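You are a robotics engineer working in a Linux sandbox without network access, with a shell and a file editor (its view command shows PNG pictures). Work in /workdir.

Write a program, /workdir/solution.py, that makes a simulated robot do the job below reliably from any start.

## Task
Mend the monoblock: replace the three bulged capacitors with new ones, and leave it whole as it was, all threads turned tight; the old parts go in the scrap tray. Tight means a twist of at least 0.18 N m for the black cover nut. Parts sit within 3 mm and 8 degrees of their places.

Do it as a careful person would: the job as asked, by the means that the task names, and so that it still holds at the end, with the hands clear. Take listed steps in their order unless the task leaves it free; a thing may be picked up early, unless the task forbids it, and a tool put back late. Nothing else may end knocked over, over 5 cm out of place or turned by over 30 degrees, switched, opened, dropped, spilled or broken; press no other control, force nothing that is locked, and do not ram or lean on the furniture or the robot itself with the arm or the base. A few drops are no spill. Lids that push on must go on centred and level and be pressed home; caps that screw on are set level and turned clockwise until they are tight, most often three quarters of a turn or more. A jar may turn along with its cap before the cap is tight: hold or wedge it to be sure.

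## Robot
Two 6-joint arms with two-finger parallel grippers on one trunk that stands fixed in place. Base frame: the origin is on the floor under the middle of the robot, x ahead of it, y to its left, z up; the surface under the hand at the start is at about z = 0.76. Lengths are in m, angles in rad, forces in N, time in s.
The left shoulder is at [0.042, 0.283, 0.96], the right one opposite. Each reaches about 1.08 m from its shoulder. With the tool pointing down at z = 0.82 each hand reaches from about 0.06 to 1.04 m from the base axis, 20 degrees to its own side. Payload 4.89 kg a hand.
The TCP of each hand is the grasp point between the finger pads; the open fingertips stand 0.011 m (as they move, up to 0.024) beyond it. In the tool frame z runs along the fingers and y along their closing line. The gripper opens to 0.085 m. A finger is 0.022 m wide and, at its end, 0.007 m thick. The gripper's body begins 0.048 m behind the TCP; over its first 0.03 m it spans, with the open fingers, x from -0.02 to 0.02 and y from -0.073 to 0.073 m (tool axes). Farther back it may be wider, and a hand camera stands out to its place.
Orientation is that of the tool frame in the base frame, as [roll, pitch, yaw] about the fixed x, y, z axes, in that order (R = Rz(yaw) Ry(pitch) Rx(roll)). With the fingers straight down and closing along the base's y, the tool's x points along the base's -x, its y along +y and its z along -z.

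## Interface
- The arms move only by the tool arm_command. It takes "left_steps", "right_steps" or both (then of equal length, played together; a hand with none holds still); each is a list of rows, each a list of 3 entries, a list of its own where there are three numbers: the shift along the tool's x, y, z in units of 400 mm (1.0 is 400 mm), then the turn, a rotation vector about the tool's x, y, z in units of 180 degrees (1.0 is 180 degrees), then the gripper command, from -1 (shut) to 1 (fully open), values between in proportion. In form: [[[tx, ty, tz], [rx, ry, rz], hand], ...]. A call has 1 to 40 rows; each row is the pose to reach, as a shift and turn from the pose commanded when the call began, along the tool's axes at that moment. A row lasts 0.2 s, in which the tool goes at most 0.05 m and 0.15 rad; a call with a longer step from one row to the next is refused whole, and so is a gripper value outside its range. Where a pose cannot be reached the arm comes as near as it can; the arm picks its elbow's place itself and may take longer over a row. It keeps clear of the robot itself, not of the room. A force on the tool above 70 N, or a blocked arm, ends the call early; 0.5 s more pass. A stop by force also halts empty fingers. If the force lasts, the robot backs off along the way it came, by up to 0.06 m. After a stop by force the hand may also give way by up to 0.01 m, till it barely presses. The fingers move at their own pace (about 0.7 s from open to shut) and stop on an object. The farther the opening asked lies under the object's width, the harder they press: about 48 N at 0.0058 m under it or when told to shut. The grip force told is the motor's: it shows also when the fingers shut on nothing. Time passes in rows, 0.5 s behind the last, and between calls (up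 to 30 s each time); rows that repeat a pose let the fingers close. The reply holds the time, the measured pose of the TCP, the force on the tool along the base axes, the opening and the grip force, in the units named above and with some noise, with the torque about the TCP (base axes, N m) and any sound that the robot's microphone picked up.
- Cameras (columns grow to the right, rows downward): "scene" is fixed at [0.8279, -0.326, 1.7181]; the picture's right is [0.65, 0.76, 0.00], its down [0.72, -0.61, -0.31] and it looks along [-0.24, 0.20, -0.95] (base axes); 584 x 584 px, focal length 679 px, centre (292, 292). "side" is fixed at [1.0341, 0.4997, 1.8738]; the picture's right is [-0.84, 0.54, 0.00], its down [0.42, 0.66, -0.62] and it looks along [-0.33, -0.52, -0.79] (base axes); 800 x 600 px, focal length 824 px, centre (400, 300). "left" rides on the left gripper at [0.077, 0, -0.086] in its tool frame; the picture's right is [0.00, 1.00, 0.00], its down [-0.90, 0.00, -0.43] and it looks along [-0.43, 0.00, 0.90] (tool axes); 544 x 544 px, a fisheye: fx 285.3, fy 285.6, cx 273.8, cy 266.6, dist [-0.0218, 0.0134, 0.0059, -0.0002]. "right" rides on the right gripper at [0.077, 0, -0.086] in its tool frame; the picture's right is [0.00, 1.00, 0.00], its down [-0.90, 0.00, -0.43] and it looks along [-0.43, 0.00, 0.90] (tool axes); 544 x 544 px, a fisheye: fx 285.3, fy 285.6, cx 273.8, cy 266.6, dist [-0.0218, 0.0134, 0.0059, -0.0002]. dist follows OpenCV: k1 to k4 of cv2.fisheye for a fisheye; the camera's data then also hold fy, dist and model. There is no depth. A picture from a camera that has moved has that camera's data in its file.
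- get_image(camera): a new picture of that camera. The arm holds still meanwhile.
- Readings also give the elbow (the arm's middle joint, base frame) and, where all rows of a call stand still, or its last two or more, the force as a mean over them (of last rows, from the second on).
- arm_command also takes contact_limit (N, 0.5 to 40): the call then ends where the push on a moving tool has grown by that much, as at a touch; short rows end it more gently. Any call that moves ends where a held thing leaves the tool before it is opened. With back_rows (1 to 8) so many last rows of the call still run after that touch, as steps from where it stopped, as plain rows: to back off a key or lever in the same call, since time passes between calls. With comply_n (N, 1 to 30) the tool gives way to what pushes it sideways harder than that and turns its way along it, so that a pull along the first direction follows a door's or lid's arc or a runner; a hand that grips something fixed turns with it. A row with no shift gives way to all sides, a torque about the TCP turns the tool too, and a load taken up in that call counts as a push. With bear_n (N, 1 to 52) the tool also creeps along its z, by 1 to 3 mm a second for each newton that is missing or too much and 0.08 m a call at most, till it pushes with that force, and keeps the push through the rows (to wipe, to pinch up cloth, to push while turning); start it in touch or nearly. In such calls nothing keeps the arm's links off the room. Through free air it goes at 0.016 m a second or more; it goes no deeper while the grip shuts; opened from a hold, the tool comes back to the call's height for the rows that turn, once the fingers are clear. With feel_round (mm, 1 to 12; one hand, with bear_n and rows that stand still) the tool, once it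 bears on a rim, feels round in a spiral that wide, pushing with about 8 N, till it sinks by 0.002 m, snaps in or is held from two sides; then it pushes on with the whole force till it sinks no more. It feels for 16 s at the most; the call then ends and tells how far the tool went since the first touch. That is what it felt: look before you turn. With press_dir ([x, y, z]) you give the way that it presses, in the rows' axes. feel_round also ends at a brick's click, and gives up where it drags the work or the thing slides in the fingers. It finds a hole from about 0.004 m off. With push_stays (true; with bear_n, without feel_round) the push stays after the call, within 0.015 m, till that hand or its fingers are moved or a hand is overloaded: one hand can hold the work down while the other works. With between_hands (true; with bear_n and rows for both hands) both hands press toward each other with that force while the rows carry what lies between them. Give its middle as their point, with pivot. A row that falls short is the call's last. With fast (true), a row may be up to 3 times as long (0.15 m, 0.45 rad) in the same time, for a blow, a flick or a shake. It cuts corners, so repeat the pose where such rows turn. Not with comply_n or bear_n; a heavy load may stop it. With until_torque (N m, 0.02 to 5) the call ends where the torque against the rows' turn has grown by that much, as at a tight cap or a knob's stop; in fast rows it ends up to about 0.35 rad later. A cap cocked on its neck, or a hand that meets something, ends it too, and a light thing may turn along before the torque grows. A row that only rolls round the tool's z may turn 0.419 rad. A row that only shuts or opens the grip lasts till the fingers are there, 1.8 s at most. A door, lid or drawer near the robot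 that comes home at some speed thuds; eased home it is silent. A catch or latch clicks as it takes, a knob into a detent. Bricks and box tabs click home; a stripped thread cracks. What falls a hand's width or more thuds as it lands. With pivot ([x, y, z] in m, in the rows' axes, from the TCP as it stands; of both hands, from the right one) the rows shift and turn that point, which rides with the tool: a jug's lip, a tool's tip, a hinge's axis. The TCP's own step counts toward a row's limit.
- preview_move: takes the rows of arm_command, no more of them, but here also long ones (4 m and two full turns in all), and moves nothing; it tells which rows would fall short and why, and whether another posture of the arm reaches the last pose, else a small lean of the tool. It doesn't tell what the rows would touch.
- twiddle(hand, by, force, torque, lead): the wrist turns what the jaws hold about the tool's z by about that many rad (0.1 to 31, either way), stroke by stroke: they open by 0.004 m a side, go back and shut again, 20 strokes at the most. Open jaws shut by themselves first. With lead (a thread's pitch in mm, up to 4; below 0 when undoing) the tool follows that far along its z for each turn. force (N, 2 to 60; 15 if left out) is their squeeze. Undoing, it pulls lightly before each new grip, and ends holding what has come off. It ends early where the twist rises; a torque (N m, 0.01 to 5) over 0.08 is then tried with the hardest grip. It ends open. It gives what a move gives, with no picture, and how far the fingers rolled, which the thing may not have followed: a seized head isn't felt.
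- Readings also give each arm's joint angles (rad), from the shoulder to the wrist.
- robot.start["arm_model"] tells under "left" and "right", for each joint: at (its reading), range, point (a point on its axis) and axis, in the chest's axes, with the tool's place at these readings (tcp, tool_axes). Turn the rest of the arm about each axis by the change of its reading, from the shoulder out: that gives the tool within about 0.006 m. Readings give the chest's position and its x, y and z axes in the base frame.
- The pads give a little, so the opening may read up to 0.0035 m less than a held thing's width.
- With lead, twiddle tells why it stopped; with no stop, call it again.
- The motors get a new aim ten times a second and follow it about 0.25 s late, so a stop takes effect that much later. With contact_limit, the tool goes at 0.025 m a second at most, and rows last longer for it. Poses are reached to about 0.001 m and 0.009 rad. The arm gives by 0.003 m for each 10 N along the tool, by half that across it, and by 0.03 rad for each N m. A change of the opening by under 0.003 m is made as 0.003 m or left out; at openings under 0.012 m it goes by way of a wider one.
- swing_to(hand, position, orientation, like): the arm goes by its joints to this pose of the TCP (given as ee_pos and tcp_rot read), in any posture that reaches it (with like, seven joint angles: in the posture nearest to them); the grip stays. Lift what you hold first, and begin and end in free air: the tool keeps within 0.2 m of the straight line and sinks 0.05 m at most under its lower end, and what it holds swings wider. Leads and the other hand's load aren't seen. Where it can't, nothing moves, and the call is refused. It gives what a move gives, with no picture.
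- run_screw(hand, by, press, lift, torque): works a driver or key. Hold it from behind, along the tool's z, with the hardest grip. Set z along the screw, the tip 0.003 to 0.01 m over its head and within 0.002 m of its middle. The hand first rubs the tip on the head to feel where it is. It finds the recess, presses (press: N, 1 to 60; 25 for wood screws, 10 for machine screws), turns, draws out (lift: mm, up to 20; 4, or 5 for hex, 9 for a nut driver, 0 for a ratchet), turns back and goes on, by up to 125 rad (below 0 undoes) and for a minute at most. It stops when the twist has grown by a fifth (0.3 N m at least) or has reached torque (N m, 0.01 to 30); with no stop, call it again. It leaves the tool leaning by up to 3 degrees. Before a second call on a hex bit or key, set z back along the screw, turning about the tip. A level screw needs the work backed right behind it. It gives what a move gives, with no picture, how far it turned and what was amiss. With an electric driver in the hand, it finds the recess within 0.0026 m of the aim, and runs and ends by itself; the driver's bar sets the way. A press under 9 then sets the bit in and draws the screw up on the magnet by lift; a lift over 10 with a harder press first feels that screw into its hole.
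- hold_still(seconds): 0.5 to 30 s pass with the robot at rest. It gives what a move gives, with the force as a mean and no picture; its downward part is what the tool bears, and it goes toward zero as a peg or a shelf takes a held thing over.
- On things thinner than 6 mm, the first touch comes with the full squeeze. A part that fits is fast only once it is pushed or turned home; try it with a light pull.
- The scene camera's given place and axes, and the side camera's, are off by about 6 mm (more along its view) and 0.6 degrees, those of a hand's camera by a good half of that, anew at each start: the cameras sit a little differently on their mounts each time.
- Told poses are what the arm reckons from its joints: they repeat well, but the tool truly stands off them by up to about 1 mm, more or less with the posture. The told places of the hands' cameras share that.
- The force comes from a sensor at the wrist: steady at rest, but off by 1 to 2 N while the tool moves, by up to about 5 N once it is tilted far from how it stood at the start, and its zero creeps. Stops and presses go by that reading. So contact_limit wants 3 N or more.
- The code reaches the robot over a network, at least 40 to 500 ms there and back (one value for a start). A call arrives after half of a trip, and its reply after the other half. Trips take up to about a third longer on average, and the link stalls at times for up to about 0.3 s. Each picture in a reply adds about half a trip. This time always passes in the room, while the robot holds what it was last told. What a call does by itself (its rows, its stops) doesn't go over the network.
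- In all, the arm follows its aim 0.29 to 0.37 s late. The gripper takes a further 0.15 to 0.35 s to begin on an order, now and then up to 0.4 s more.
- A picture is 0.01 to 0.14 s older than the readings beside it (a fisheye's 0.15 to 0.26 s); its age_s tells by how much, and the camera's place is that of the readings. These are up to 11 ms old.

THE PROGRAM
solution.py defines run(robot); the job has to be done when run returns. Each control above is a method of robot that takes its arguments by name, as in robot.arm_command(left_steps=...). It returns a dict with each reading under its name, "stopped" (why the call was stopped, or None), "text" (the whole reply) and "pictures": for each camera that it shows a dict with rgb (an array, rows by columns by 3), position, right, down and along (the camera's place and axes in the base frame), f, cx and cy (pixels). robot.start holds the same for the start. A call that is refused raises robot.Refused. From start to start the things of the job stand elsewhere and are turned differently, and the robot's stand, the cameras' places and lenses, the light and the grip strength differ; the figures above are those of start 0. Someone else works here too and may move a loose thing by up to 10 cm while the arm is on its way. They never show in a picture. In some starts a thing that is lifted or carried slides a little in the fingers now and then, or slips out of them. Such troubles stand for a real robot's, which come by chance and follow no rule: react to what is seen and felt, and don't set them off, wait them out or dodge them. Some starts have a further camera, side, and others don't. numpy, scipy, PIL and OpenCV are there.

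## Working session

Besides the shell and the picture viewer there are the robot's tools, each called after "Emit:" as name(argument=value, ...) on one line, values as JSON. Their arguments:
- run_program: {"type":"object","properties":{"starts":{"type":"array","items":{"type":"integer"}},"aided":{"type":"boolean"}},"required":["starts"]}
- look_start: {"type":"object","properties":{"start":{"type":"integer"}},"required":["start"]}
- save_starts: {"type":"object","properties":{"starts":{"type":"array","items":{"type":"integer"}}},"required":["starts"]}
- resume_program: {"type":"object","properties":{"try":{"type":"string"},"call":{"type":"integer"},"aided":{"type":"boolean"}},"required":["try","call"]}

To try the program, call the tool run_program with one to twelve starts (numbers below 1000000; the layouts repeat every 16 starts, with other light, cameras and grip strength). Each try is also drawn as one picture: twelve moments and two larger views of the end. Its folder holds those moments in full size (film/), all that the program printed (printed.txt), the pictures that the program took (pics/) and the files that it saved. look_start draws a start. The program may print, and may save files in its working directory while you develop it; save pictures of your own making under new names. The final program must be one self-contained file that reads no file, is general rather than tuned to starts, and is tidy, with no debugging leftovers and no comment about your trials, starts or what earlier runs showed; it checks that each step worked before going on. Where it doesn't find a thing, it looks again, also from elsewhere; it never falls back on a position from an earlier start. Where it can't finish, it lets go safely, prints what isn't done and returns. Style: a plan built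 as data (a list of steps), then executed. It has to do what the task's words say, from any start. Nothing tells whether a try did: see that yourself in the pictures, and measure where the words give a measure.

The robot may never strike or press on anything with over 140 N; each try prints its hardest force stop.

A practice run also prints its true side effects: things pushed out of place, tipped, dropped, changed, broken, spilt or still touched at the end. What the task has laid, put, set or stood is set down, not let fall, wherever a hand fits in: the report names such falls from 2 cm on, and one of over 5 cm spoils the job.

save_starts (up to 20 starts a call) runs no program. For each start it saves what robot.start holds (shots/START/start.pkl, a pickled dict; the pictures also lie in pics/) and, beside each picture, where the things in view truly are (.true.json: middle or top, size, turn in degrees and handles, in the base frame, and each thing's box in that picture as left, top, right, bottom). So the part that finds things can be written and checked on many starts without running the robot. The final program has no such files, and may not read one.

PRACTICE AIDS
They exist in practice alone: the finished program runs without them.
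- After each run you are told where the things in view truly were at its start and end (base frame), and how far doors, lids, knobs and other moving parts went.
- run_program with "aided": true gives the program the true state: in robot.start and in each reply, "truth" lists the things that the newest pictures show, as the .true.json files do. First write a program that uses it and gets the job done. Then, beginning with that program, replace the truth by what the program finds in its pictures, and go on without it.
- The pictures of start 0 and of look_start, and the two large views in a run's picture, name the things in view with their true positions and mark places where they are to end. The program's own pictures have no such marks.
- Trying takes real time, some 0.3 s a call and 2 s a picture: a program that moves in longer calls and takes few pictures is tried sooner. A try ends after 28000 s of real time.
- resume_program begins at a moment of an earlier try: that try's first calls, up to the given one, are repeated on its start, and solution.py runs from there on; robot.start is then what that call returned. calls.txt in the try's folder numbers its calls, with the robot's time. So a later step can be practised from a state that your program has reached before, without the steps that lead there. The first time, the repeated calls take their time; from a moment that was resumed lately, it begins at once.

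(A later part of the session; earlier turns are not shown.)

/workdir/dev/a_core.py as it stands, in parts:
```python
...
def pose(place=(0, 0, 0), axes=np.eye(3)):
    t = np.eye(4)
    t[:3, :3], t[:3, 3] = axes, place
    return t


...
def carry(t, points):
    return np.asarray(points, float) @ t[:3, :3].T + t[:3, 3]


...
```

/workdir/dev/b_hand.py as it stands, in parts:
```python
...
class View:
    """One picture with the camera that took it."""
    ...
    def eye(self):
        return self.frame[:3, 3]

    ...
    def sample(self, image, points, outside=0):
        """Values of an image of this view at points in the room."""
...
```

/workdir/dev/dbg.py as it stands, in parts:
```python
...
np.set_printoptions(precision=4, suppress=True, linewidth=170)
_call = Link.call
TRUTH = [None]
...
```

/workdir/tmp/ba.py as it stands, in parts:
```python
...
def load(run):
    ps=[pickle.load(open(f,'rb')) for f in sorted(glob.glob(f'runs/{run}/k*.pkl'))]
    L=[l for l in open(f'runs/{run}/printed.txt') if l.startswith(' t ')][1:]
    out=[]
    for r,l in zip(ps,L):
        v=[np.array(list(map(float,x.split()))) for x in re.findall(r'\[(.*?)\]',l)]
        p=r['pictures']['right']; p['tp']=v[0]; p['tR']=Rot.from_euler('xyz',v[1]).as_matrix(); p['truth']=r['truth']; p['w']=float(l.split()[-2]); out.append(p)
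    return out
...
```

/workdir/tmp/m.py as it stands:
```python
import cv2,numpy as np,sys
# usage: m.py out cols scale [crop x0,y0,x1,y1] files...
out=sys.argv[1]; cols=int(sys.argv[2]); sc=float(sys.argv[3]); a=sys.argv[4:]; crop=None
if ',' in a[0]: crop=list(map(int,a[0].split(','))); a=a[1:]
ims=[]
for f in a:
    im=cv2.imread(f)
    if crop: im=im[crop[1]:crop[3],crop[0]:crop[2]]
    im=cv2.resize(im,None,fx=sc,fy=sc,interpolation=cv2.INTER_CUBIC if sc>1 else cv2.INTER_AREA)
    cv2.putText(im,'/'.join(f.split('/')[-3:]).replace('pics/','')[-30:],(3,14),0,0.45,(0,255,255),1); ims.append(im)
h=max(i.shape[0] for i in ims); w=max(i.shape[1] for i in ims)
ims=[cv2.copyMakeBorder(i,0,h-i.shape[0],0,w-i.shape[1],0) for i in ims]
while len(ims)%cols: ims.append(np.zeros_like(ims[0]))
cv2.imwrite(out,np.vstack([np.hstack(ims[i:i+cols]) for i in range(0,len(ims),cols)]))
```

Emit:
run_program(starts=[0,1,8,9,12,14], aided=true)

```text
start 0: the program ran to its end; ended at 49 s after 28 calls; force stops 0; side effects: none; picture: runs/011_start0/film.png
truly, at the start (base frame, m): finned cover middle [0.738, -0.01, 0.835], turned -90.0 degrees; new capacitor middle [0.645, -0.253, 0.784], turned 47.0 degrees; new capacitor middle [0.845, -0.19, 0.778], turned -49.0 degrees; new capacitor middle [0.646, -0.162, 0.784], turned 46.0 degrees; black cover nut middle [0.738, 0.073, 0.855], turned -90.0 degrees; black cover nut middle [0.738, -0.093, 0.855], turned -90.0 degrees; scrap tray top [0.723, -0.342, 0.776], turned -90.0 degrees; scrap tray middle [0.723, -0.342, 0.784], turned -90.0 degrees; monoblock chassis middle [0.738, -0.007, 0.813], turned -90.0 degrees; teal job board middle [0.708, -0.03, 0.772], turned -90.0 degrees; cross screwdriver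 middle [0.94, 0.19, 0.775], turned -6.0 degrees; flat screwdriver middle [0.95, 0.135, 0.775], turned 5.0 degrees; sponge middle [0.9, -0.32, 0.776]; steel parts dish middle [0.92, 0.37, 0.781], turned -90.0 degrees; pliers middle [0.94, 0.042, 0.768], turned -10.0 degrees; insulating tape middle [0.89, -0.05, 0.769], turned -90.0 degrees
truly, at the end (base frame, m): finned cover middle [0.738, -0.01, 0.835], turned -90.0 degrees; new capacitor middle [0.645, -0.253, 0.784], turned 47.0 degrees; new capacitor middle [0.845, -0.19, 0.778], turned -49.0 degrees; new capacitor middle [0.646, -0.161, 0.784], turned 46.0 degrees; black cover nut middle [0.738, 0.073, 0.855], turned -90.0 degrees; black cover nut middle [0.738, -0.093, 0.855], turned -90.0 degrees; scrap tray top [0.723, -0.342, 0.776], turned -90.0 degrees; monoblock chassis middle [0.738, -0.007, 0.813], turned -90.0 degrees; teal job board middle [0.708, -0.03, 0.772], turned -90.0 degrees; insulating tape middle [0.89, -0.05, 0.769], turned -90.0 degrees; block battery middle [0.87, -0.152, 0.768], turned -80.0 degrees; pliers middle [0.94, 0.042, 0.768], turned -10.0 degrees; flat screwdriver middle [0.95, 0.135, 0.775], turned 5.0 degrees; insulating tape middle [0.97, -0.06, 0.769], turned -90.0 degrees; block battery middle [0.929, -0.172, 0.768], turned -110.0 degrees; cross screwdriver middle [0.94, 0.19, 0.775], turned -6.0 degrees
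   [1] 3.7 L n15 [0.68, 0.1607, 1.1003] [3.142, 0.602, 1.571] F [-0.1, 0.5, 1.5] T [0.12, -0.04, -0.01] w 0.0853 0.0  
   [2] 8.0 R n18 [0.6997, 0.0003, 0.9304] [-3.14, 0.0, 3.141] F [0.3, -0.2, -0.2] T [0.02, 0.01, 0.01] w 0.0853 0.1  
   [3] pic left
   [4] 10.8 R n6 [0.6998, 0.0003, 0.9305] [-3.14, 0.0, 3.141] F [0.4, -0.3, -0.1] T [0.03, 0.02, 0.0] w 0.036 0.1  
   [5] pic left
   [6] 13.1 R n6 [0.6998, 0.0003, 0.9304] [-3.14, 0.0, 3.141] F [0.2, -0.2, -0.2] T [0.02, -0.01, 0.01] w 0.0 36.3  
   [7] pic left
   [8] 16.1 R n11 [0.6997, 0.0003, 0.9304] [3.141, 0.0, -2.341] F [0.1, -0.7, 0.3] T [0.12, -0.01, -0.01] w 0.036 0.0  
   [9] pic left
   [10] 19.1 R n11 [0.6997, 0.0003, 0.9305] [-3.142, 0.0, -1.571] F [0.3, -0.4, 0.4] T [0.06, 0.05, -0.01] w 0.036 0.1  
   [11] pic left
   [12] 22.2 R n12 [0.6999, 0.0004, 0.9295] [3.14, 0.0, -0.741] F [-0.4, -0.8, 0.2] T [0.11, -0.07, -0.01] w 0.036 0.0  
   [13] pic left
   [14] 28.8 R n29 [0.6998, 0.0004, 0.9298] [-3.14, 0.002, 2.342] F [0.2, -0.4, 0.1] T [0.05, 0.02, -0.01] w 0.036 0.2  
   [15] pic left
   [16] 31.8 R n11 [0.6998, 0.0005, 0.93] [-3.14, 0.002, 1.569] F [0.3, -0.6, 0.4] T [0.09, 0.02, 0.0] w 0.036 0.0  
   [17] pic left
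   [18] 33.6 L n5 [0.6803, 0.1604, 1.0001] [-3.142, 0.904, 1.569] F [-0.5, -0.2, 3.1] T [0.46, -0.1, 0.03] w 0.0853 0.1  
   [19] 35.5 R n6 [0.7002, 0.0005, 0.9006] [-3.14, 0.002, 1.569] F [0.5, -0.1, 0.4] T [0.01, 0.05, 0.0] w 0.036 0.1  
   [20] pic left
   [21] 39.6 R n17 [0.7, 0.0004, 0.9005] [-3.14, 0.002, 3.14] F [-0.3, -0.5, 0.0] T [0.07, -0.06, 0.01] w 0.036 0.2  
   [22] pic left
   [23] 43.8 R n17 [0.6999, 0.0004, 0.9006] [3.142, 0.002, -1.571] F [0.4, 0.1, 0.4] T [0.0, 0.06, -0.01] w 0.036 0.0  
   [24] pic left
   [25] 46.2 R n6 [0.6999, 0.0004, 0.9006] [3.142, 0.002, -1.571] F [0.3, -0.2, 0.3] T [0.04, 0.04, 0.0] w 0.0248 0.0  
   [26] pic left
   [27] 48.9 R n6 [0.6999, 0.0004, 0.9005] [3.142, 0.002, -1.571] F [0.3, 0.2, 0.4] T [-0.01, 0.04, -0.01] w 0.0853 0.1  
   [28] pic left

start 1: the program ran to its end; ended at 21 s after 10 calls; force stops 0; side effects: none; picture: runs/011_start1/film.png
truly, at the start (base frame, m): finned cover middle [0.738, -0.06, 0.835], turned -90.0 degrees; new capacitor middle [0.641, -0.3, 0.784], turned 63.0 degrees; new capacitor middle [0.84, -0.198, 0.772], turned -6.0 degrees; new capacitor middle [0.644, 0.015, 0.784], turned 39.0 degrees; black cover nut middle [0.738, 0.023, 0.855], turned -90.0 degrees; black cover nut middle [0.738, -0.143, 0.855], turned -90.0 degrees; scrap tray top [0.723, -0.392, 0.776], turned -90.0 degrees; scrap tray middle [0.723, -0.392, 0.784], turned -90.0 degrees; monoblock chassis middle [0.738, -0.057, 0.813], turned -90.0 degrees; teal job board middle [0.708, -0.08, 0.772], turned -90.0 degrees; sponge middle [0.9, -0.37, 0.776]; block battery middle [0.87, -0.202, 0.768], turned -81.0 degrees; cross screwdriver middle [0.94, 0.14, 0.775], turned -6.0 degrees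; flat screwdriver middle [0.95, 0.085, 0.775], turned 5.0 degrees
truly, at the end (base frame, m): finned cover middle [0.738, -0.06, 0.835], turned -90.0 degrees; new capacitor middle [0.641, -0.3, 0.784], turned 63.0 degrees; new capacitor middle [0.84, -0.198, 0.772], turned -6.0 degrees; new capacitor middle [0.644, 0.015, 0.784], turned 39.0 degrees; black cover nut middle [0.738, 0.023, 0.855], turned -90.0 degrees; black cover nut middle [0.738, -0.143, 0.855], turned -90.0 degrees; scrap tray top [0.723, -0.392, 0.776], turned -90.0 degrees; block battery middle [0.87, -0.202, 0.768], turned -81.0 degrees; block battery middle [0.929, -0.222, 0.768], turned -110.0 degrees; insulating tape middle [0.89, -0.1, 0.769], turned -90.0 degrees; monoblock chassis middle [0.738, -0.057, 0.813], turned -90.0 degrees; teal job board middle [0.708, -0.08, 0.772], turned -90.0 degrees; insulating tape middle [0.97, -0.11, 0.769], turned -90.0 degrees; glass fuse middle [1.0, -0.2, 0.763], turned -90.0 degrees; sponge middle [0.9, -0.37, 0.776]; blown fuse middle [1.02, -0.25, 0.763], turned -50.0 degrees
   [1] pic right
   [2] 2.8 L n7 [0.5881, 0.2901, 1.0498] [3.142, 0.0, 3.142] F [0.2, -0.4, -0.8] T [0.08, 0.01, -0.02] w 0.0852 0.1  
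   [3] 5.8 R n10 [0.7379, -0.1596, 0.9999] [-3.14, -0.199, 3.14] F [-0.2, 0.2, -0.1] T [-0.03, -0.01, 0.01] w 0.0852 0.0  
   [4] pic right
      T new capacitor [0.641, -0.3, 0.784] [0.025, 0.025, 0.037] 63.0 90 [0.772, 0.797]
      T new capacitor [0.84, -0.198, 0.772] [0.025, 0.025, 0.037] -6.0 90 [0.755, 0.79]
      T new capacitor [0.644, 0.015, 0.784] [0.025, 0.025, 0.037] 39.0 90 [0.772, 0.797]
      T block battery [0.87, -0.202, 0.768] [0.049, 0.026, 0.017] -81.0 0 [0.76, 0.777]
      T insulating tape [0.89, -0.1, 0.769] [0.062, 0.062, 0.019] -90.0 0 [0.76, 0.779]
      T block battery [0.929, -0.222, 0.768] [0.049, 0.026, 0.017] -110.0 0 [0.76, 0.777]
      T insulating tape [0.97, -0.11, 0.769] [0.062, 0.062, 0.019] -90.0 0 [0.76, 0.779]
      T pliers [0.94, -0.008, 0.768] [0.173, 0.04, 0.016] -10.0 1 [0.758, 0.777] [[0.901, 0.007, 0.767]]
   [5] 12.0 R n24 [0.7498, -0.1976, 0.9322] [3.138, -0.503, -0.339] F [0.8, 0.0, 0.6] T [0.03, 0.14, -0.03] w 0.0852 0.1  
   [6] pic right
   [7] 15.3 R n9 [0.7797, -0.1678, 0.9118] [-3.142, -0.304, -1.139] F [0.5, -0.5, 0.1] T [0.08, 0.06, -0.01] w 0.0852 0.0  
   [8] pic right
   [9] 20.4 R n18 [0.8198, -0.1981, 0.9125] [3.14, 0.3, 3.14] F [-0.4, 0.3, 1.0] T [-0.02, -0.03, -0.02] w 0.0852 0.1  
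   [10] pic right

start 8: the program ran to its end; ended at 20 s after 10 calls; force stops 0; side effects: none; picture: runs/011_start8/film.png
truly, at the start (base frame, m): finned cover middle [0.788, -0.06, 0.835], turned -90.0 degrees; new capacitor middle [0.711, -0.192, 0.784], turned 91.0 degrees; new capacitor middle [0.896, -0.021, 0.772], turned -106.0 degrees; new capacitor middle [0.696, -0.273, 0.785], turned 13.0 degrees; black cover nut middle [0.788, 0.023, 0.855], turned -90.0 degrees; black cover nut middle [0.788, -0.143, 0.855], turned -90.0 degrees; scrap tray top [0.773, -0.392, 0.776], turned -90.0 degrees; scrap tray middle [0.773, -0.392, 0.784], turned -90.0 degrees; monoblock chassis middle [0.788, -0.056, 0.813], turned -90.0 degrees; teal job board middle [0.758, -0.08, 0.772], turned -90.0 degrees
truly, at the end (base frame, m): finned cover middle [0.788, -0.06, 0.835], turned -90.0 degrees; new capacitor middle [0.711, -0.191, 0.785], turned 91.0 degrees; new capacitor middle [0.896, -0.021, 0.772], turned -106.0 degrees; new capacitor middle [0.696, -0.273, 0.785], turned 13.0 degrees; black cover nut middle [0.788, 0.023, 0.855], turned -90.0 degrees; black cover nut middle [0.788, -0.143, 0.855], turned -90.0 degrees; scrap tray top [0.773, -0.392, 0.776], turned -90.0 degrees; monoblock chassis middle [0.788, -0.056, 0.813], turned -90.0 degrees; insulating tape middle [0.94, -0.1, 0.769], turned -90.0 degrees; pliers middle [0.99, -0.008, 0.768], turned -10.0 degrees; teal job board middle [0.758, -0.08, 0.772], turned -90.0 degrees; flat screwdriver middle [1.0, 0.085, 0.775], turned 5.0 degrees; insulating tape middle [1.02, -0.11, 0.769], turned -90.0 degrees; block battery middle [0.92, -0.201, 0.768], turned -80.0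 degrees; cross screwdriver middle [0.99, 0.14, 0.775], turned -6.0 degrees; block battery middle [0.979, -0.221, 0.768], turned -110.0 degrees
   [1] pic right
   [2] 2.7 L n8 [0.6376, 0.2902, 1.0501] [-3.142, 0.0, -3.141] F [0.5, -0.1, -0.1] T [0.03, 0.07, 0.01] w 0.0851 0.0  
   [3] 6.0 R n12 [0.7877, -0.1596, 0.9997] [-3.14, -0.201, 3.14] F [-0.7, -1.3, -0.6] T [0.2, -0.08, -0.04] w 0.0851 0.1  
   [4] pic right
      T new capacitor [0.711, -0.191, 0.785] [0.025, 0.025, 0.037] 91.0 90 [0.771, 0.798]
      T new capacitor [0.896, -0.021, 0.772] [0.025, 0.025, 0.037] -106.0 90 [0.756, 0.789]
      T new capacitor [0.696, -0.273, 0.785] [0.025, 0.025, 0.037] 13.0 90 [0.771, 0.798]
      T block battery [0.92, -0.201, 0.768] [0.049, 0.026, 0.017] -80.0 0 [0.76, 0.777]
      T insulating tape [0.94, -0.1, 0.769] [0.062, 0.062, 0.019] -90.0 0 [0.76, 0.779]
      T block battery [0.979, -0.221, 0.768] [0.049, 0.026, 0.017] -110.0 0 [0.76, 0.777]
      T insulating tape [1.02, -0.11, 0.769] [0.062, 0.062, 0.019] -90.0 0 [0.76, 0.779]
      T pliers [0.99, -0.008, 0.768] [0.173, 0.04, 0.016] -10.0 1 [0.758, 0.777] [[0.951, 0.007, 0.767]]
   [5] 12.0 R n24 [0.8056, -0.0207, 0.9319] [-3.14, -0.504, -0.34] F [0.7, 1.2, 0.1] T [-0.16, 0.11, -0.12] w 0.0851 0.0  
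   [6] pic right
   [7] 15.0 R n9 [0.8352, 0.0084, 0.9115] [-3.138, -0.302, -1.14] F [0.3, 0.4, -0.3] T [-0.07, 0.03, -0.03] w 0.0851 0.0  
   [8] pic right
   [9] 19.8 R n18 [0.8758, -0.0212, 0.912] [-3.142, 0.304, -3.14] F [0.6, 1.2, 0.3] T [-0.17, 0.11, -0.06] w 0.0851 0.1  
   [10] pic right

start 9: the program ran to its end; ended at 32 s after 16 calls; force stops 0; side effects: none; picture: runs/011_start9/film.png
truly, at the start (base frame, m): finned cover middle [0.688, -0.06, 0.835], turned -90.0 degrees; new capacitor middle [0.767, -0.327, 0.785], turned 175.0 degrees; new capacitor middle [0.793, -0.14, 0.772], turned 122.0 degrees; new capacitor middle [0.678, -0.29, 0.784], turned -17.0 degrees; black cover nut middle [0.688, 0.023, 0.855], turned -90.0 degrees; black cover nut middle [0.688, -0.143, 0.855], turned -90.0 degrees; scrap tray top [0.647, -0.373, 0.776], turned -91.0 degrees; scrap tray middle [0.647, -0.373, 0.784], turned -91.0 degrees; monoblock chassis middle [0.688, -0.057, 0.813], turned -90.0 degrees; teal job board middle [0.658, -0.08, 0.772], turned -90.0 degrees; cross screwdriver middle [0.89, 0.14, 0.775], turned -6.0 degrees; flat screwdriver middle [0.9, 0.085, 0.775], turned 5.0 degrees; sponge middle [0.85, -0.37, 0.776]; pliers middle [0.89, -0.008, 0.768], turned -10.0 degrees; insulating tape middle [0.84, -0.1, 0.769], turned -90.0 degrees; steel parts dish middle [0.87, 0.32, 0.781], turned -90.0 degrees
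truly, at the end (base frame, m): finned cover middle [0.688, -0.06, 0.835], turned -90.0 degrees; new capacitor middle [0.767, -0.327, 0.785], turned 175.0 degrees; new capacitor middle [0.793, -0.14, 0.772], turned 122.0 degrees; new capacitor middle [0.678, -0.29, 0.784], turned -17.0 degrees; black cover nut middle [0.688, 0.023, 0.855], turned -90.0 degrees; black cover nut middle [0.688, -0.143, 0.855], turned -90.0 degrees; scrap tray top [0.647, -0.373, 0.776], turned -91.0 degrees; insulating tape middle [0.84, -0.1, 0.769], turned -90.0 degrees; block battery middle [0.82, -0.201, 0.768], turned -80.0 degrees; monoblock chassis middle [0.688, -0.057, 0.813], turned -90.0 degrees; teal job board middle [0.658, -0.08, 0.772], turned -90.0 degrees; block battery middle [0.879, -0.221, 0.768], turned -110.0 degrees; insulating tape middle [0.92, -0.11, 0.769], turned -90.0 degrees; pliers middle [0.89, -0.008, 0.768], turned -10.0 degrees; glass fuse middle [0.95, -0.2, 0.763], turned -90.0 degrees; blown fuse middle [0.97, -0.25, 0.763], turned -50.0 degrees
   [1] pic right
   [2] 2.6 L n8 [0.538, 0.29, 1.0502] [3.142, 0.0, -3.141] F [0.9, 0.2, -0.1] T [-0.04, 0.11, -0.01] w 0.0853 0.0  
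   [3] 5.6 R n11 [0.6871, -0.1599, 0.9997] [-3.141, -0.197, 3.138] F [-0.2, -0.1, -0.2] T [0.01, -0.03, 0.0] w 0.0853 0.1  
   [4] pic right
      T new capacitor [0.767, -0.327, 0.785] [0.025, 0.025, 0.037] 175.0 90 [0.77, 0.799]
      T new capacitor [0.793, -0.14, 0.772] [0.025, 0.025, 0.037] 122.0 90 [0.76, 0.785]
      T new capacitor [0.678, -0.29, 0.784] [0.025, 0.025, 0.037] -17.0 90 [0.771, 0.797]
      T block battery [0.82, -0.201, 0.768] [0.049, 0.026, 0.017] -80.0 0 [0.76, 0.777]
      T insulating tape [0.84, -0.1, 0.769] [0.062, 0.062, 0.019] -90.0 0 [0.76, 0.779]
      T block battery [0.879, -0.221, 0.768] [0.049, 0.026, 0.017] -110.0 0 [0.76, 0.777]
      T insulating tape [0.92, -0.11, 0.769] [0.062, 0.062, 0.019] -90.0 0 [0.76, 0.779]
      T pliers [0.89, -0.008, 0.768] [0.173, 0.04, 0.016] -10.0 1 [0.758, 0.777] [[0.851, 0.007, 0.767]]
   [5] 11.4 R n24 [0.6767, -0.3269, 0.9453] [3.14, -0.503, -0.338] F [-0.1, -0.5, 0.1] T [0.05, -0.04, 0.04] w 0.0853 0.1  
   [6] pic right
   [7] 14.2 R n9 [0.7066, -0.2968, 0.9245] [3.142, -0.3, -1.14] F [-0.8, -0.2, -0.3] T [0.0, -0.15, 0.04] w 0.0853 0.1  
   [8] pic right
   [9] 18.8 R n18 [0.7463, -0.3269, 0.9251] [3.138, 0.3, 3.141] F [-0.3, -0.6, -0.4] T [0.07, -0.06, 0.03] w 0.0853 0.1  
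   [10] pic right
   [11] 24.6 R n24 [0.7022, -0.1402, 0.9318] [-3.136, -0.504, -0.34] F [-0.2, -0.5, 0.4] T [0.03, -0.05, 0.03] w 0.0853 0.1  
   [12] pic right
   [13] 27.4 R n9 [0.7324, -0.11, 0.9114] [3.14, -0.305, -1.138] F [-0.4, -0.2, 0.6] T [0.02, -0.08, 0.03] w 0.0853 0.1  
   [14] pic right
   [15] 32.0 R n18 [0.7726, -0.1398, 0.912] [3.136, 0.3, -3.142] F [-0.4, -0.5, 0.0] T [0.06, -0.07, 0.02] w 0.0853 0.0  
   [16] pic right

start 12: the program ran to its end; ended at 16 s after 8 calls; force stops 0; side effects: none; picture: runs/011_start12/film.png
truly, at the start (base frame, m): finned cover middle [0.788, -0.01, 0.835], turned -90.0 degrees; new capacitor middle [0.897, 0.028, 0.772], turned 77.0 degrees; new capacitor middle [0.661, -0.083, 0.784], turned 60.0 degrees; new capacitor middle [0.747, -0.159, 0.784], turned -63.0 degrees; black cover nut middle [0.788, 0.073, 0.855], turned -90.0 degrees; black cover nut middle [0.788, -0.093, 0.855], turned -90.0 degrees; scrap tray top [0.773, -0.342, 0.776], turned -90.0 degrees; steel parts dish middle [0.97, 0.37, 0.781], turned -90.0 degrees; monoblock chassis middle [0.788, -0.006, 0.813], turned -90.0 degrees; cross screwdriver middle [0.99, 0.19, 0.775], turned -6.0 degrees; scrap tray middle [0.773, -0.342, 0.784], turned -90.0 degrees; steel cup middle [0.94, 0.51, 0.785], turned -90.0 degrees; teal job board middle [0.758, -0.03, 0.772], turned -90.0 degrees; flat screwdriver middle [1.0, 0.135, 0.775], turned 5.0 degrees
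truly, at the end (base frame, m): finned cover middle [0.788, -0.01, 0.835], turned -90.0 degrees; new capacitor middle [0.897, 0.028, 0.772], turned 77.0 degrees; new capacitor middle [0.662, -0.082, 0.785], turned 60.0 degrees; new capacitor middle [0.748, -0.16, 0.785], turned -63.0 degrees; black cover nut middle [0.788, 0.073, 0.855], turned -90.0 degrees; black cover nut middle [0.788, -0.093, 0.855], turned -90.0 degrees; scrap tray top [0.773, -0.342, 0.776], turned -90.0 degrees; monoblock chassis middle [0.788, -0.006, 0.813], turned -90.0 degrees; insulating tape middle [0.94, -0.05, 0.769], turned -90.0 degrees; pliers middle [0.99, 0.042, 0.768], turned -10.0 degrees; teal job board middle [0.758, -0.03, 0.772], turned -90.0 degrees; flat screwdriver middle [1.0, 0.135, 0.775], turned 5.0 degrees; insulating tape middle [1.02, -0.06, 0.769], turned -90.0 degrees; block battery middle [0.92, -0.151, 0.768], turned -80.0 degrees; cross screwdriver middle [0.99, 0.19, 0.775], turned -6.0 degrees; block battery middle [0.979, -0.171, 0.768], turned -110.0 degrees
   [1] pic right
   [2] 1.6 L n4 [0.6376, 0.3396, 1.0494] [-3.138, 0.002, -3.142] F [0.1, 0.0, 0.4] T [0.03, 0.02, -0.01] w 0.0852 0.0  
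   [3] 4.9 R n13 [0.7882, -0.1097, 1.0001] [3.141, -0.201, 3.14] F [-0.4, -0.2, -0.8] T [0.01, -0.04, 0.0] w 0.0852 0.0  
   [4] pic right
      T new capacitor [0.897, 0.028, 0.772] [0.025, 0.025, 0.037] 77.0 90 [0.758, 0.787]
      T new capacitor [0.662, -0.082, 0.785] [0.025, 0.025, 0.037] 60.0 90 [0.771, 0.798]
      T new capacitor [0.748, -0.16, 0.785] [0.025, 0.025, 0.037] -63.0 90 [0.771, 0.798]
      T block battery [0.92, -0.151, 0.768] [0.049, 0.026, 0.017] -80.0 0 [0.76, 0.777]
      T insulating tape [0.94, -0.05, 0.769] [0.062, 0.062, 0.019] -90.0 0 [0.76, 0.779]
      T block battery [0.979, -0.171, 0.768] [0.049, 0.026, 0.017] -110.0 0 [0.76, 0.777]
      T insulating tape [1.02, -0.06, 0.769] [0.062, 0.062, 0.019] -90.0 0 [0.76, 0.779]
      T pliers [0.99, 0.042, 0.768] [0.173, 0.04, 0.016] -10.0 1 [0.758, 0.777] [[0.951, 0.057, 0.767]]
   [5] 10.5 R n24 [0.8073, 0.0284, 0.9322] [3.14, -0.503, -0.347] F [-0.8, 0.3, 1.3] T [0.02, -0.02, -0.01] w 0.0852 0.2  
   [6] pic right
('reach', array([0.837, 0.058, 0.912]))
   [7] 16.0 R n24 [0.8765, 0.028, 0.9117] [3.14, 0.3, 3.14] F [-0.5, 0.4, 0.8] T [-0.04, -0.03, -0.05] w 0.0852 0.0  
   [8] pic right

start 14: the program ran to its end; ended at 17 s after 8 calls; force stops 0; side effects: none; picture: runs/011_start14/film.png
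truly, at the start (base frame, m): finned cover middle [0.788, -0.06, 0.835], turned -90.0 degrees; new capacitor middle [0.832, -0.184, 0.785], turned 52.0 degrees; new capacitor middle [0.845, -0.282, 0.785], turned 158.0 degrees; new capacitor middle [0.896, 0.012, 0.772], turned 160.0 degrees; black cover nut middle [0.788, 0.023, 0.855], turned -90.0 degrees; black cover nut middle [0.788, -0.143, 0.855], turned -90.0 degrees; scrap tray top [0.773, -0.392, 0.776], turned -90.0 degrees; scrap tray middle [0.773, -0.392, 0.784], turned -90.0 degrees; monoblock chassis middle [0.788, -0.057, 0.813], turned -90.0 degrees; teal job board middle [0.758, -0.08, 0.772], turned -90.0 degrees
truly, at the end (base frame, m): finned cover middle [0.788, -0.06, 0.835], turned -90.0 degrees; new capacitor middle [0.832, -0.184, 0.785], turned 52.0 degrees; new capacitor middle [0.845, -0.282, 0.785], turned 158.0 degrees; new capacitor middle [0.896, 0.012, 0.772], turned 160.0 degrees; black cover nut middle [0.788, 0.023, 0.855], turned -90.0 degrees; black cover nut middle [0.788, -0.143, 0.855], turned -90.0 degrees; scrap tray top [0.773, -0.392, 0.776], turned -90.0 degrees; monoblock chassis middle [0.788, -0.057, 0.813], turned -90.0 degrees; pliers middle [0.99, -0.008, 0.768], turned -10.0 degrees; flat screwdriver middle [1.0, 0.085, 0.775], turned 5.0 degrees; insulating tape middle [0.94, -0.1, 0.769], turned -90.0 degrees; teal job board middle [0.758, -0.08, 0.772], turned -90.0 degrees; cross screwdriver middle [0.99, 0.14, 0.775], turned -6.0 degrees; insulating tape middle [1.02, -0.11, 0.769], turned -90.0 degrees; block battery middle [0.92, -0.202, 0.768], turned -80.0 degrees; block battery middle [0.979, -0.222, 0.768], turned -110.0 degrees
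   [1] pic right
   [2] 2.6 L n8 [0.6377, 0.29, 1.0505] [3.141, -0.002, -3.141] F [-0.8, -1.0, 0.1] T [0.14, -0.12, 0.0] w 0.0853 0.0  
   [3] 5.5 R n10 [0.7875, -0.1591, 0.9997] [3.142, -0.201, 3.141] F [-0.2, 0.3, -0.5] T [-0.07, -0.02, 0.02] w 0.0853 0.0  
   [4] pic right
      T new capacitor [0.832, -0.184, 0.785] [0.025, 0.025, 0.037] 52.0 90 [0.77, 0.799]
      T new capacitor [0.845, -0.282, 0.785] [0.025, 0.025, 0.037] 158.0 90 [0.771, 0.798]
      T new capacitor [0.896, 0.012, 0.772] [0.025, 0.025, 0.037] 160.0 90 [0.755, 0.79]
      T block battery [0.92, -0.202, 0.768] [0.049, 0.026, 0.017] -80.0 0 [0.76, 0.777]
      T insulating tape [0.94, -0.1, 0.769] [0.062, 0.062, 0.019] -90.0 0 [0.76, 0.779]
      T block battery [0.979, -0.222, 0.768] [0.049, 0.026, 0.017] -110.0 0 [0.76, 0.777]
      T insulating tape [1.02, -0.11, 0.769] [0.062, 0.062, 0.019] -90.0 0 [0.76, 0.779]
      T pliers [0.99, -0.008, 0.768] [0.173, 0.04, 0.016] -10.0 1 [0.758, 0.777] [[0.951, 0.007, 0.767]]
   [5] 11.3 R n24 [0.8059, 0.012, 0.932] [-3.142, -0.497, -0.346] F [-0.2, -0.7, 0.4] T [0.09, -0.05, 0.05] w 0.0853 0.1  
   [6] pic right
('reach', array([0.836, 0.042, 0.912]))
   [7] 17.2 R n24 [0.8762, 0.0124, 0.9116] [-3.141, 0.302, -3.142] F [-0.5, 0.1, 0.6] T [-0.04, -0.05, 0.03] w 0.0853 0.0  
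   [8] pic right
```

```bash
cd /workdir; ls runs/011_start0/pics/*.png; python3 tmp/m.py tmp/a.jpg 4 1.3 90,0,470,380 $(ls runs/011_start0/pics/*left.png | grep -v 000_ | head -12)
```

```text
runs/011_start0/pics/000_left.png
runs/011_start0/pics/000_right.png
runs/011_start0/pics/000_scene.png
runs/011_start0/pics/000_side.png
runs/011_start0/pics/004_left.png
runs/011_start0/pics/006_left.png
runs/011_start0/pics/009_left.png
runs/011_start0/pics/011_left.png
runs/011_start0/pics/014_left.png
runs/011_start0/pics/016_left.png
runs/011_start0/pics/019_left.png
runs/011_start0/pics/021_left.png
runs/011_start0/pics/025_left.png
runs/011_start0/pics/027_left.png
runs/011_start0/pics/030_left.png
runs/011_start0/pics/032_left.png
runs/011_start0/pics/035_left.png
```

View /workdir/tmp/a.jpg

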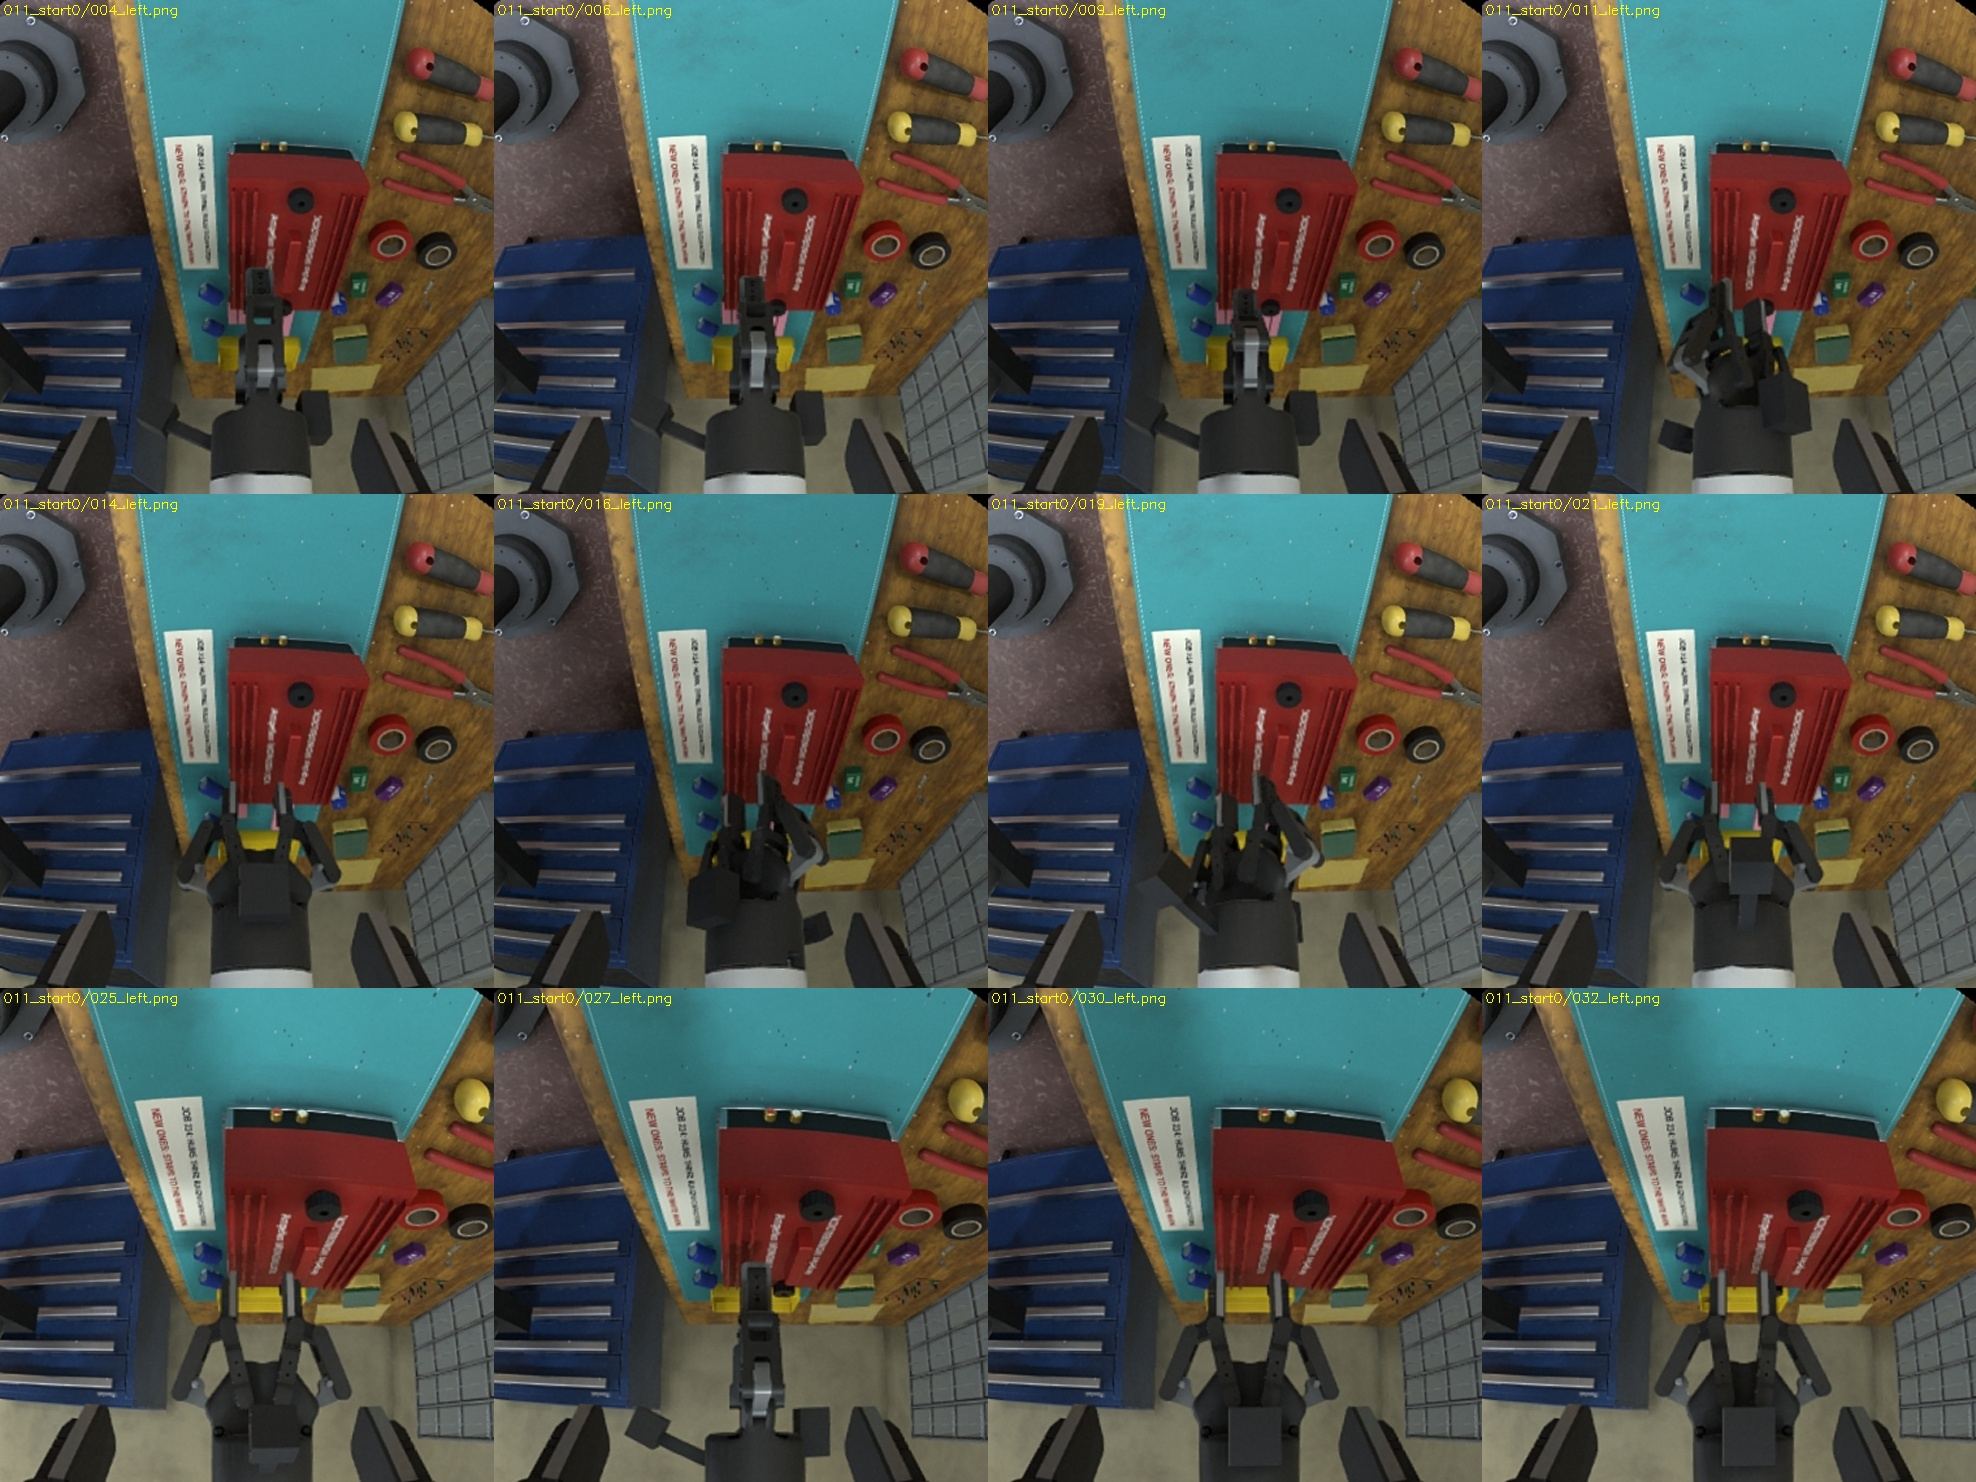

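```bash
cd /workdir; sed -i "s/^_call = Link.call/LOG = open('log.txt', 'w', buffering=1)\nimport builtins\ndef print(*a, **k): builtins.print(*a, file=LOG, **k)\n_call = Link.call/" dev/dbg.py
cat > tmp/env.py <<'EOF'
import pickle,glob,sys,time,json,os
for f in os.environ.get('PARTS','a_core b_hand c_see d_space e_job').split():
    if os.path.exists(f'/workdir/dev/{f}.py'): exec(compile(open(f'/workdir/dev/{f}.py').read(),f'dev/{f}.py','exec'))
np.set_printoptions(precision=4,suppress=True,linewidth=170)
def ld(run,n,mount=np.eye(4)):
    r=pickle.load(open(f'/workdir/runs/{run}/v{n:04d}.pkl','rb')); v=View(list(r['pictures'].values())[0],mount); v.read=r['read']; v.truth=r.get('truth'); v.cam=list(r['pictures'])[0]; return v
def nums(run): return [int(f[-8:-4]) for f in sorted(glob.glob(f'/workdir/runs/{run}/v*.pkl'))]
def tool(v,s): return pose(v.read[s+'_ee_pos'],Rotation.from_euler('xyz',v.read[s+'_tcp_rot']).as_matrix())
def tile(ims,cols):
    h=max(i.shape[0] for i in ims); w=max(i.shape[1] for i in ims)
    ims=[cv2.copyMakeBorder(i,0,h-i.shape[0],0,w-i.shape[1],0) for i in ims]
    while len(ims)%cols: ims.append(np.zeros_like(ims[0]))
    return np.vstack([np.hstack(ims[i:i+cols]) for i in range(0,len(ims),cols)])
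def save(ims,cols,name='tmp/a.jpg'): cv2.imwrite('/workdir/'+name,tile(ims,cols)[:,:,::-1])
EOF
cat > tmp/t1.py <<'EOF'
exec(open('/workdir/tmp/env.py').read())
ims=[]
for n,ax,off in [(22,0,0),(24,1,0),(26,1,0),(28,1,0),(5,0,0),(24,1,-0.06)]:
    v=ld('011_start0',n); T=tool(v,'right'); s=3000
    a,z=np.meshgrid(np.arange(-0.11,0.11,1/s),np.arange(-0.16,0.04,1/s))
    P=np.zeros(a.shape+(3,)); P[...,ax]=a; P[...,2]=z; P[...,1-ax]=off
    im=v.sample(v.rgb,carry(T,P)); im=(255*(im/255)**0.55).astype(np.uint8)
    for g in range(-100,101,20): cv2.line(im,(330+g*3,0),(330+g*3,600),(0,255,0) if g else (255,255,0),1); cv2.putText(im,str(g),(330+g*3,12),0,0.4,(255,255,0))
    for g in range(-160,41,20): cv2.line(im,(0,480+g*3),(660,480+g*3),(0,255,0) if g else (255,255,0),1); cv2.putText(im,str(g),(0,480+g*3),0,0.4,(255,255,0))
    ims.append(im)
save(ims,3)
EOF
python3 tmp/t1.py
```

```text
(no output)
```

View /workdir/tmp/a.jpg

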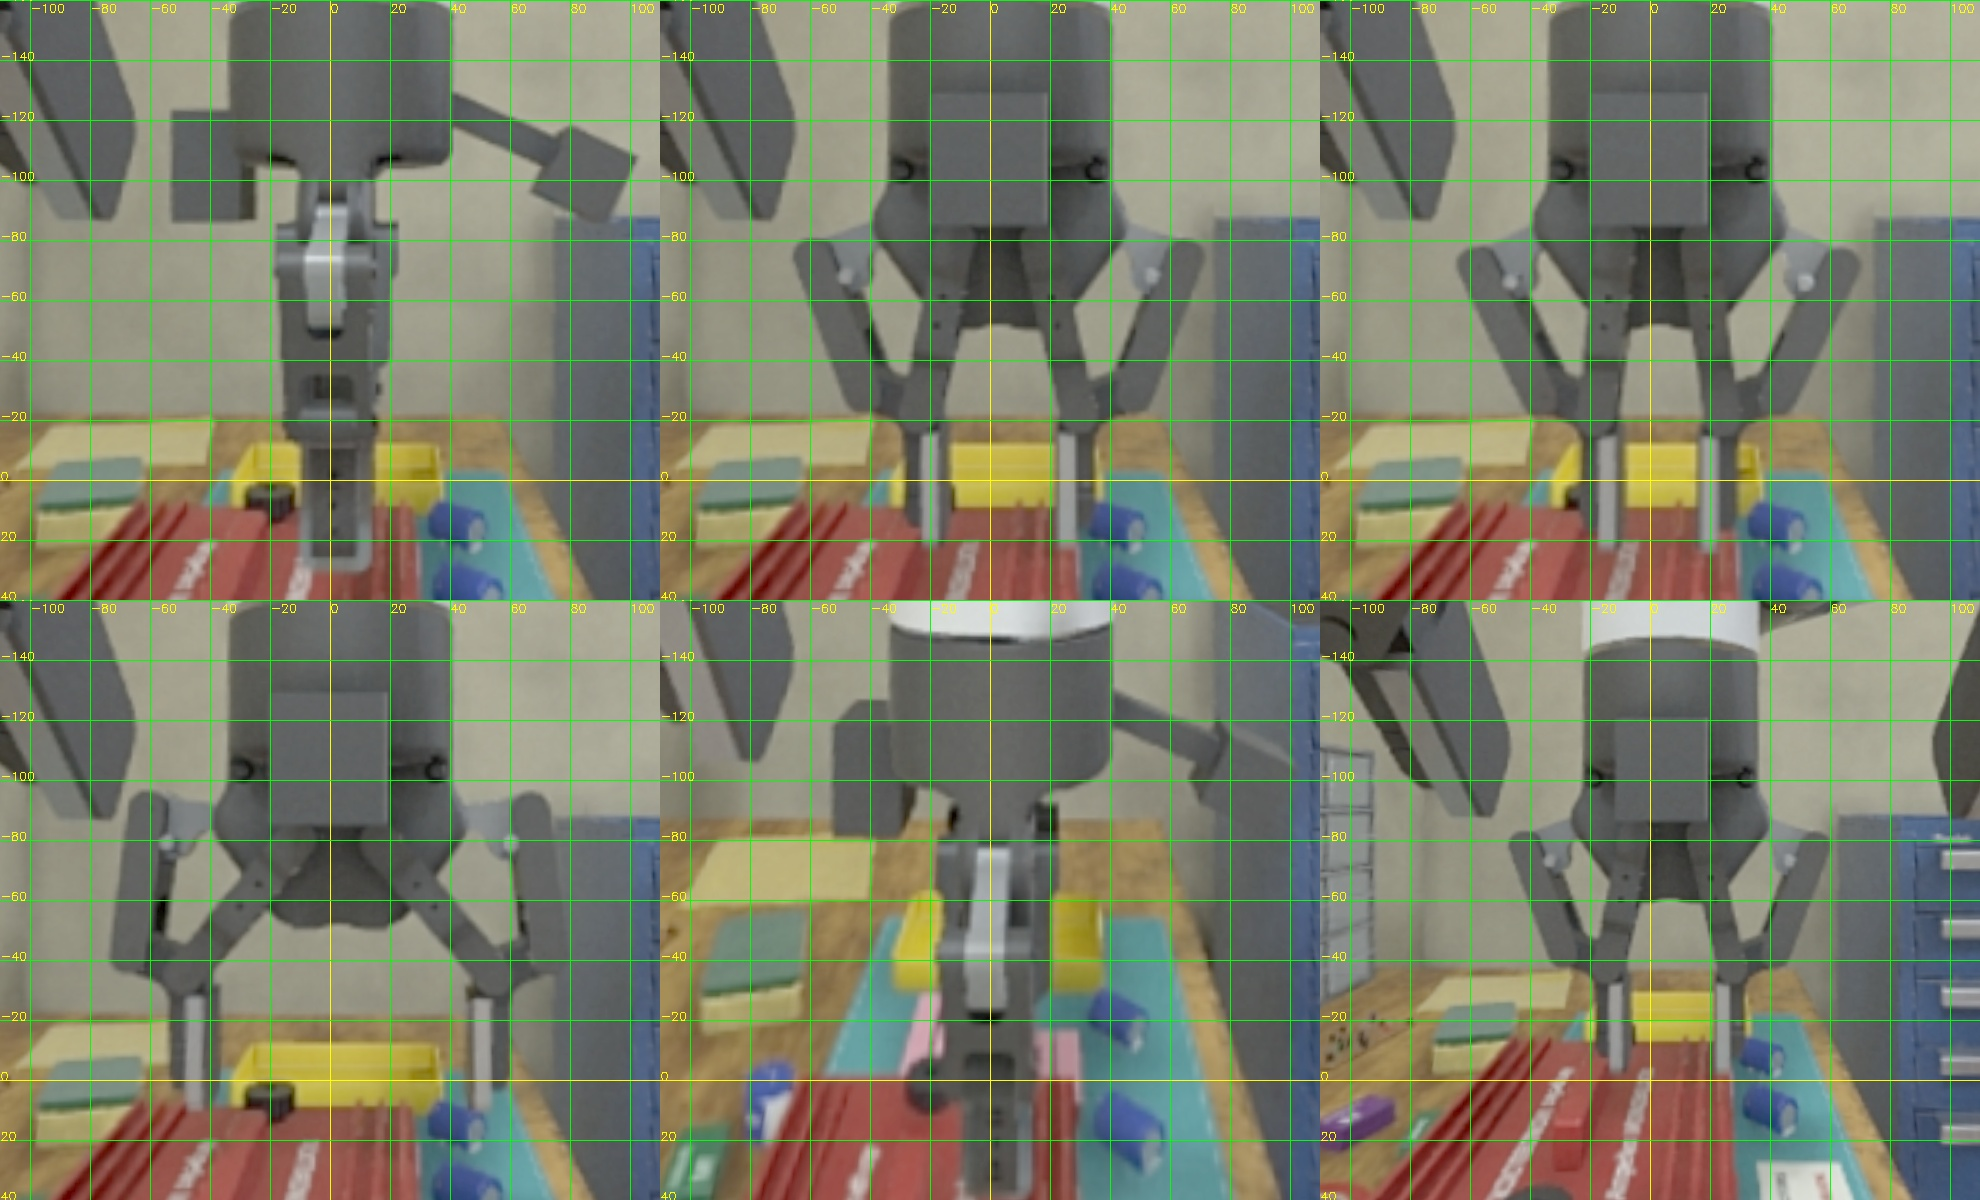

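```bash
cd /workdir; cat > tmp/t1.py <<'EOF'
exec(open('/workdir/tmp/env.py').read())
ims=[]
for s,ns in [(1,(6,10)),(8,(6,10)),(9,(12,16,6,10)),(12,(6,8)),(14,(6,8))]:
  for n in ns:
    v=ld(f'011_start{s}',n); ims.append(cv2.resize(v.rgb[20:360,100:440],None,fx=1.45,fy=1.45,interpolation=cv2.INTER_CUBIC))
save(ims,4)
EOF
python3 tmp/t1.py
```

```text
(no output)
```

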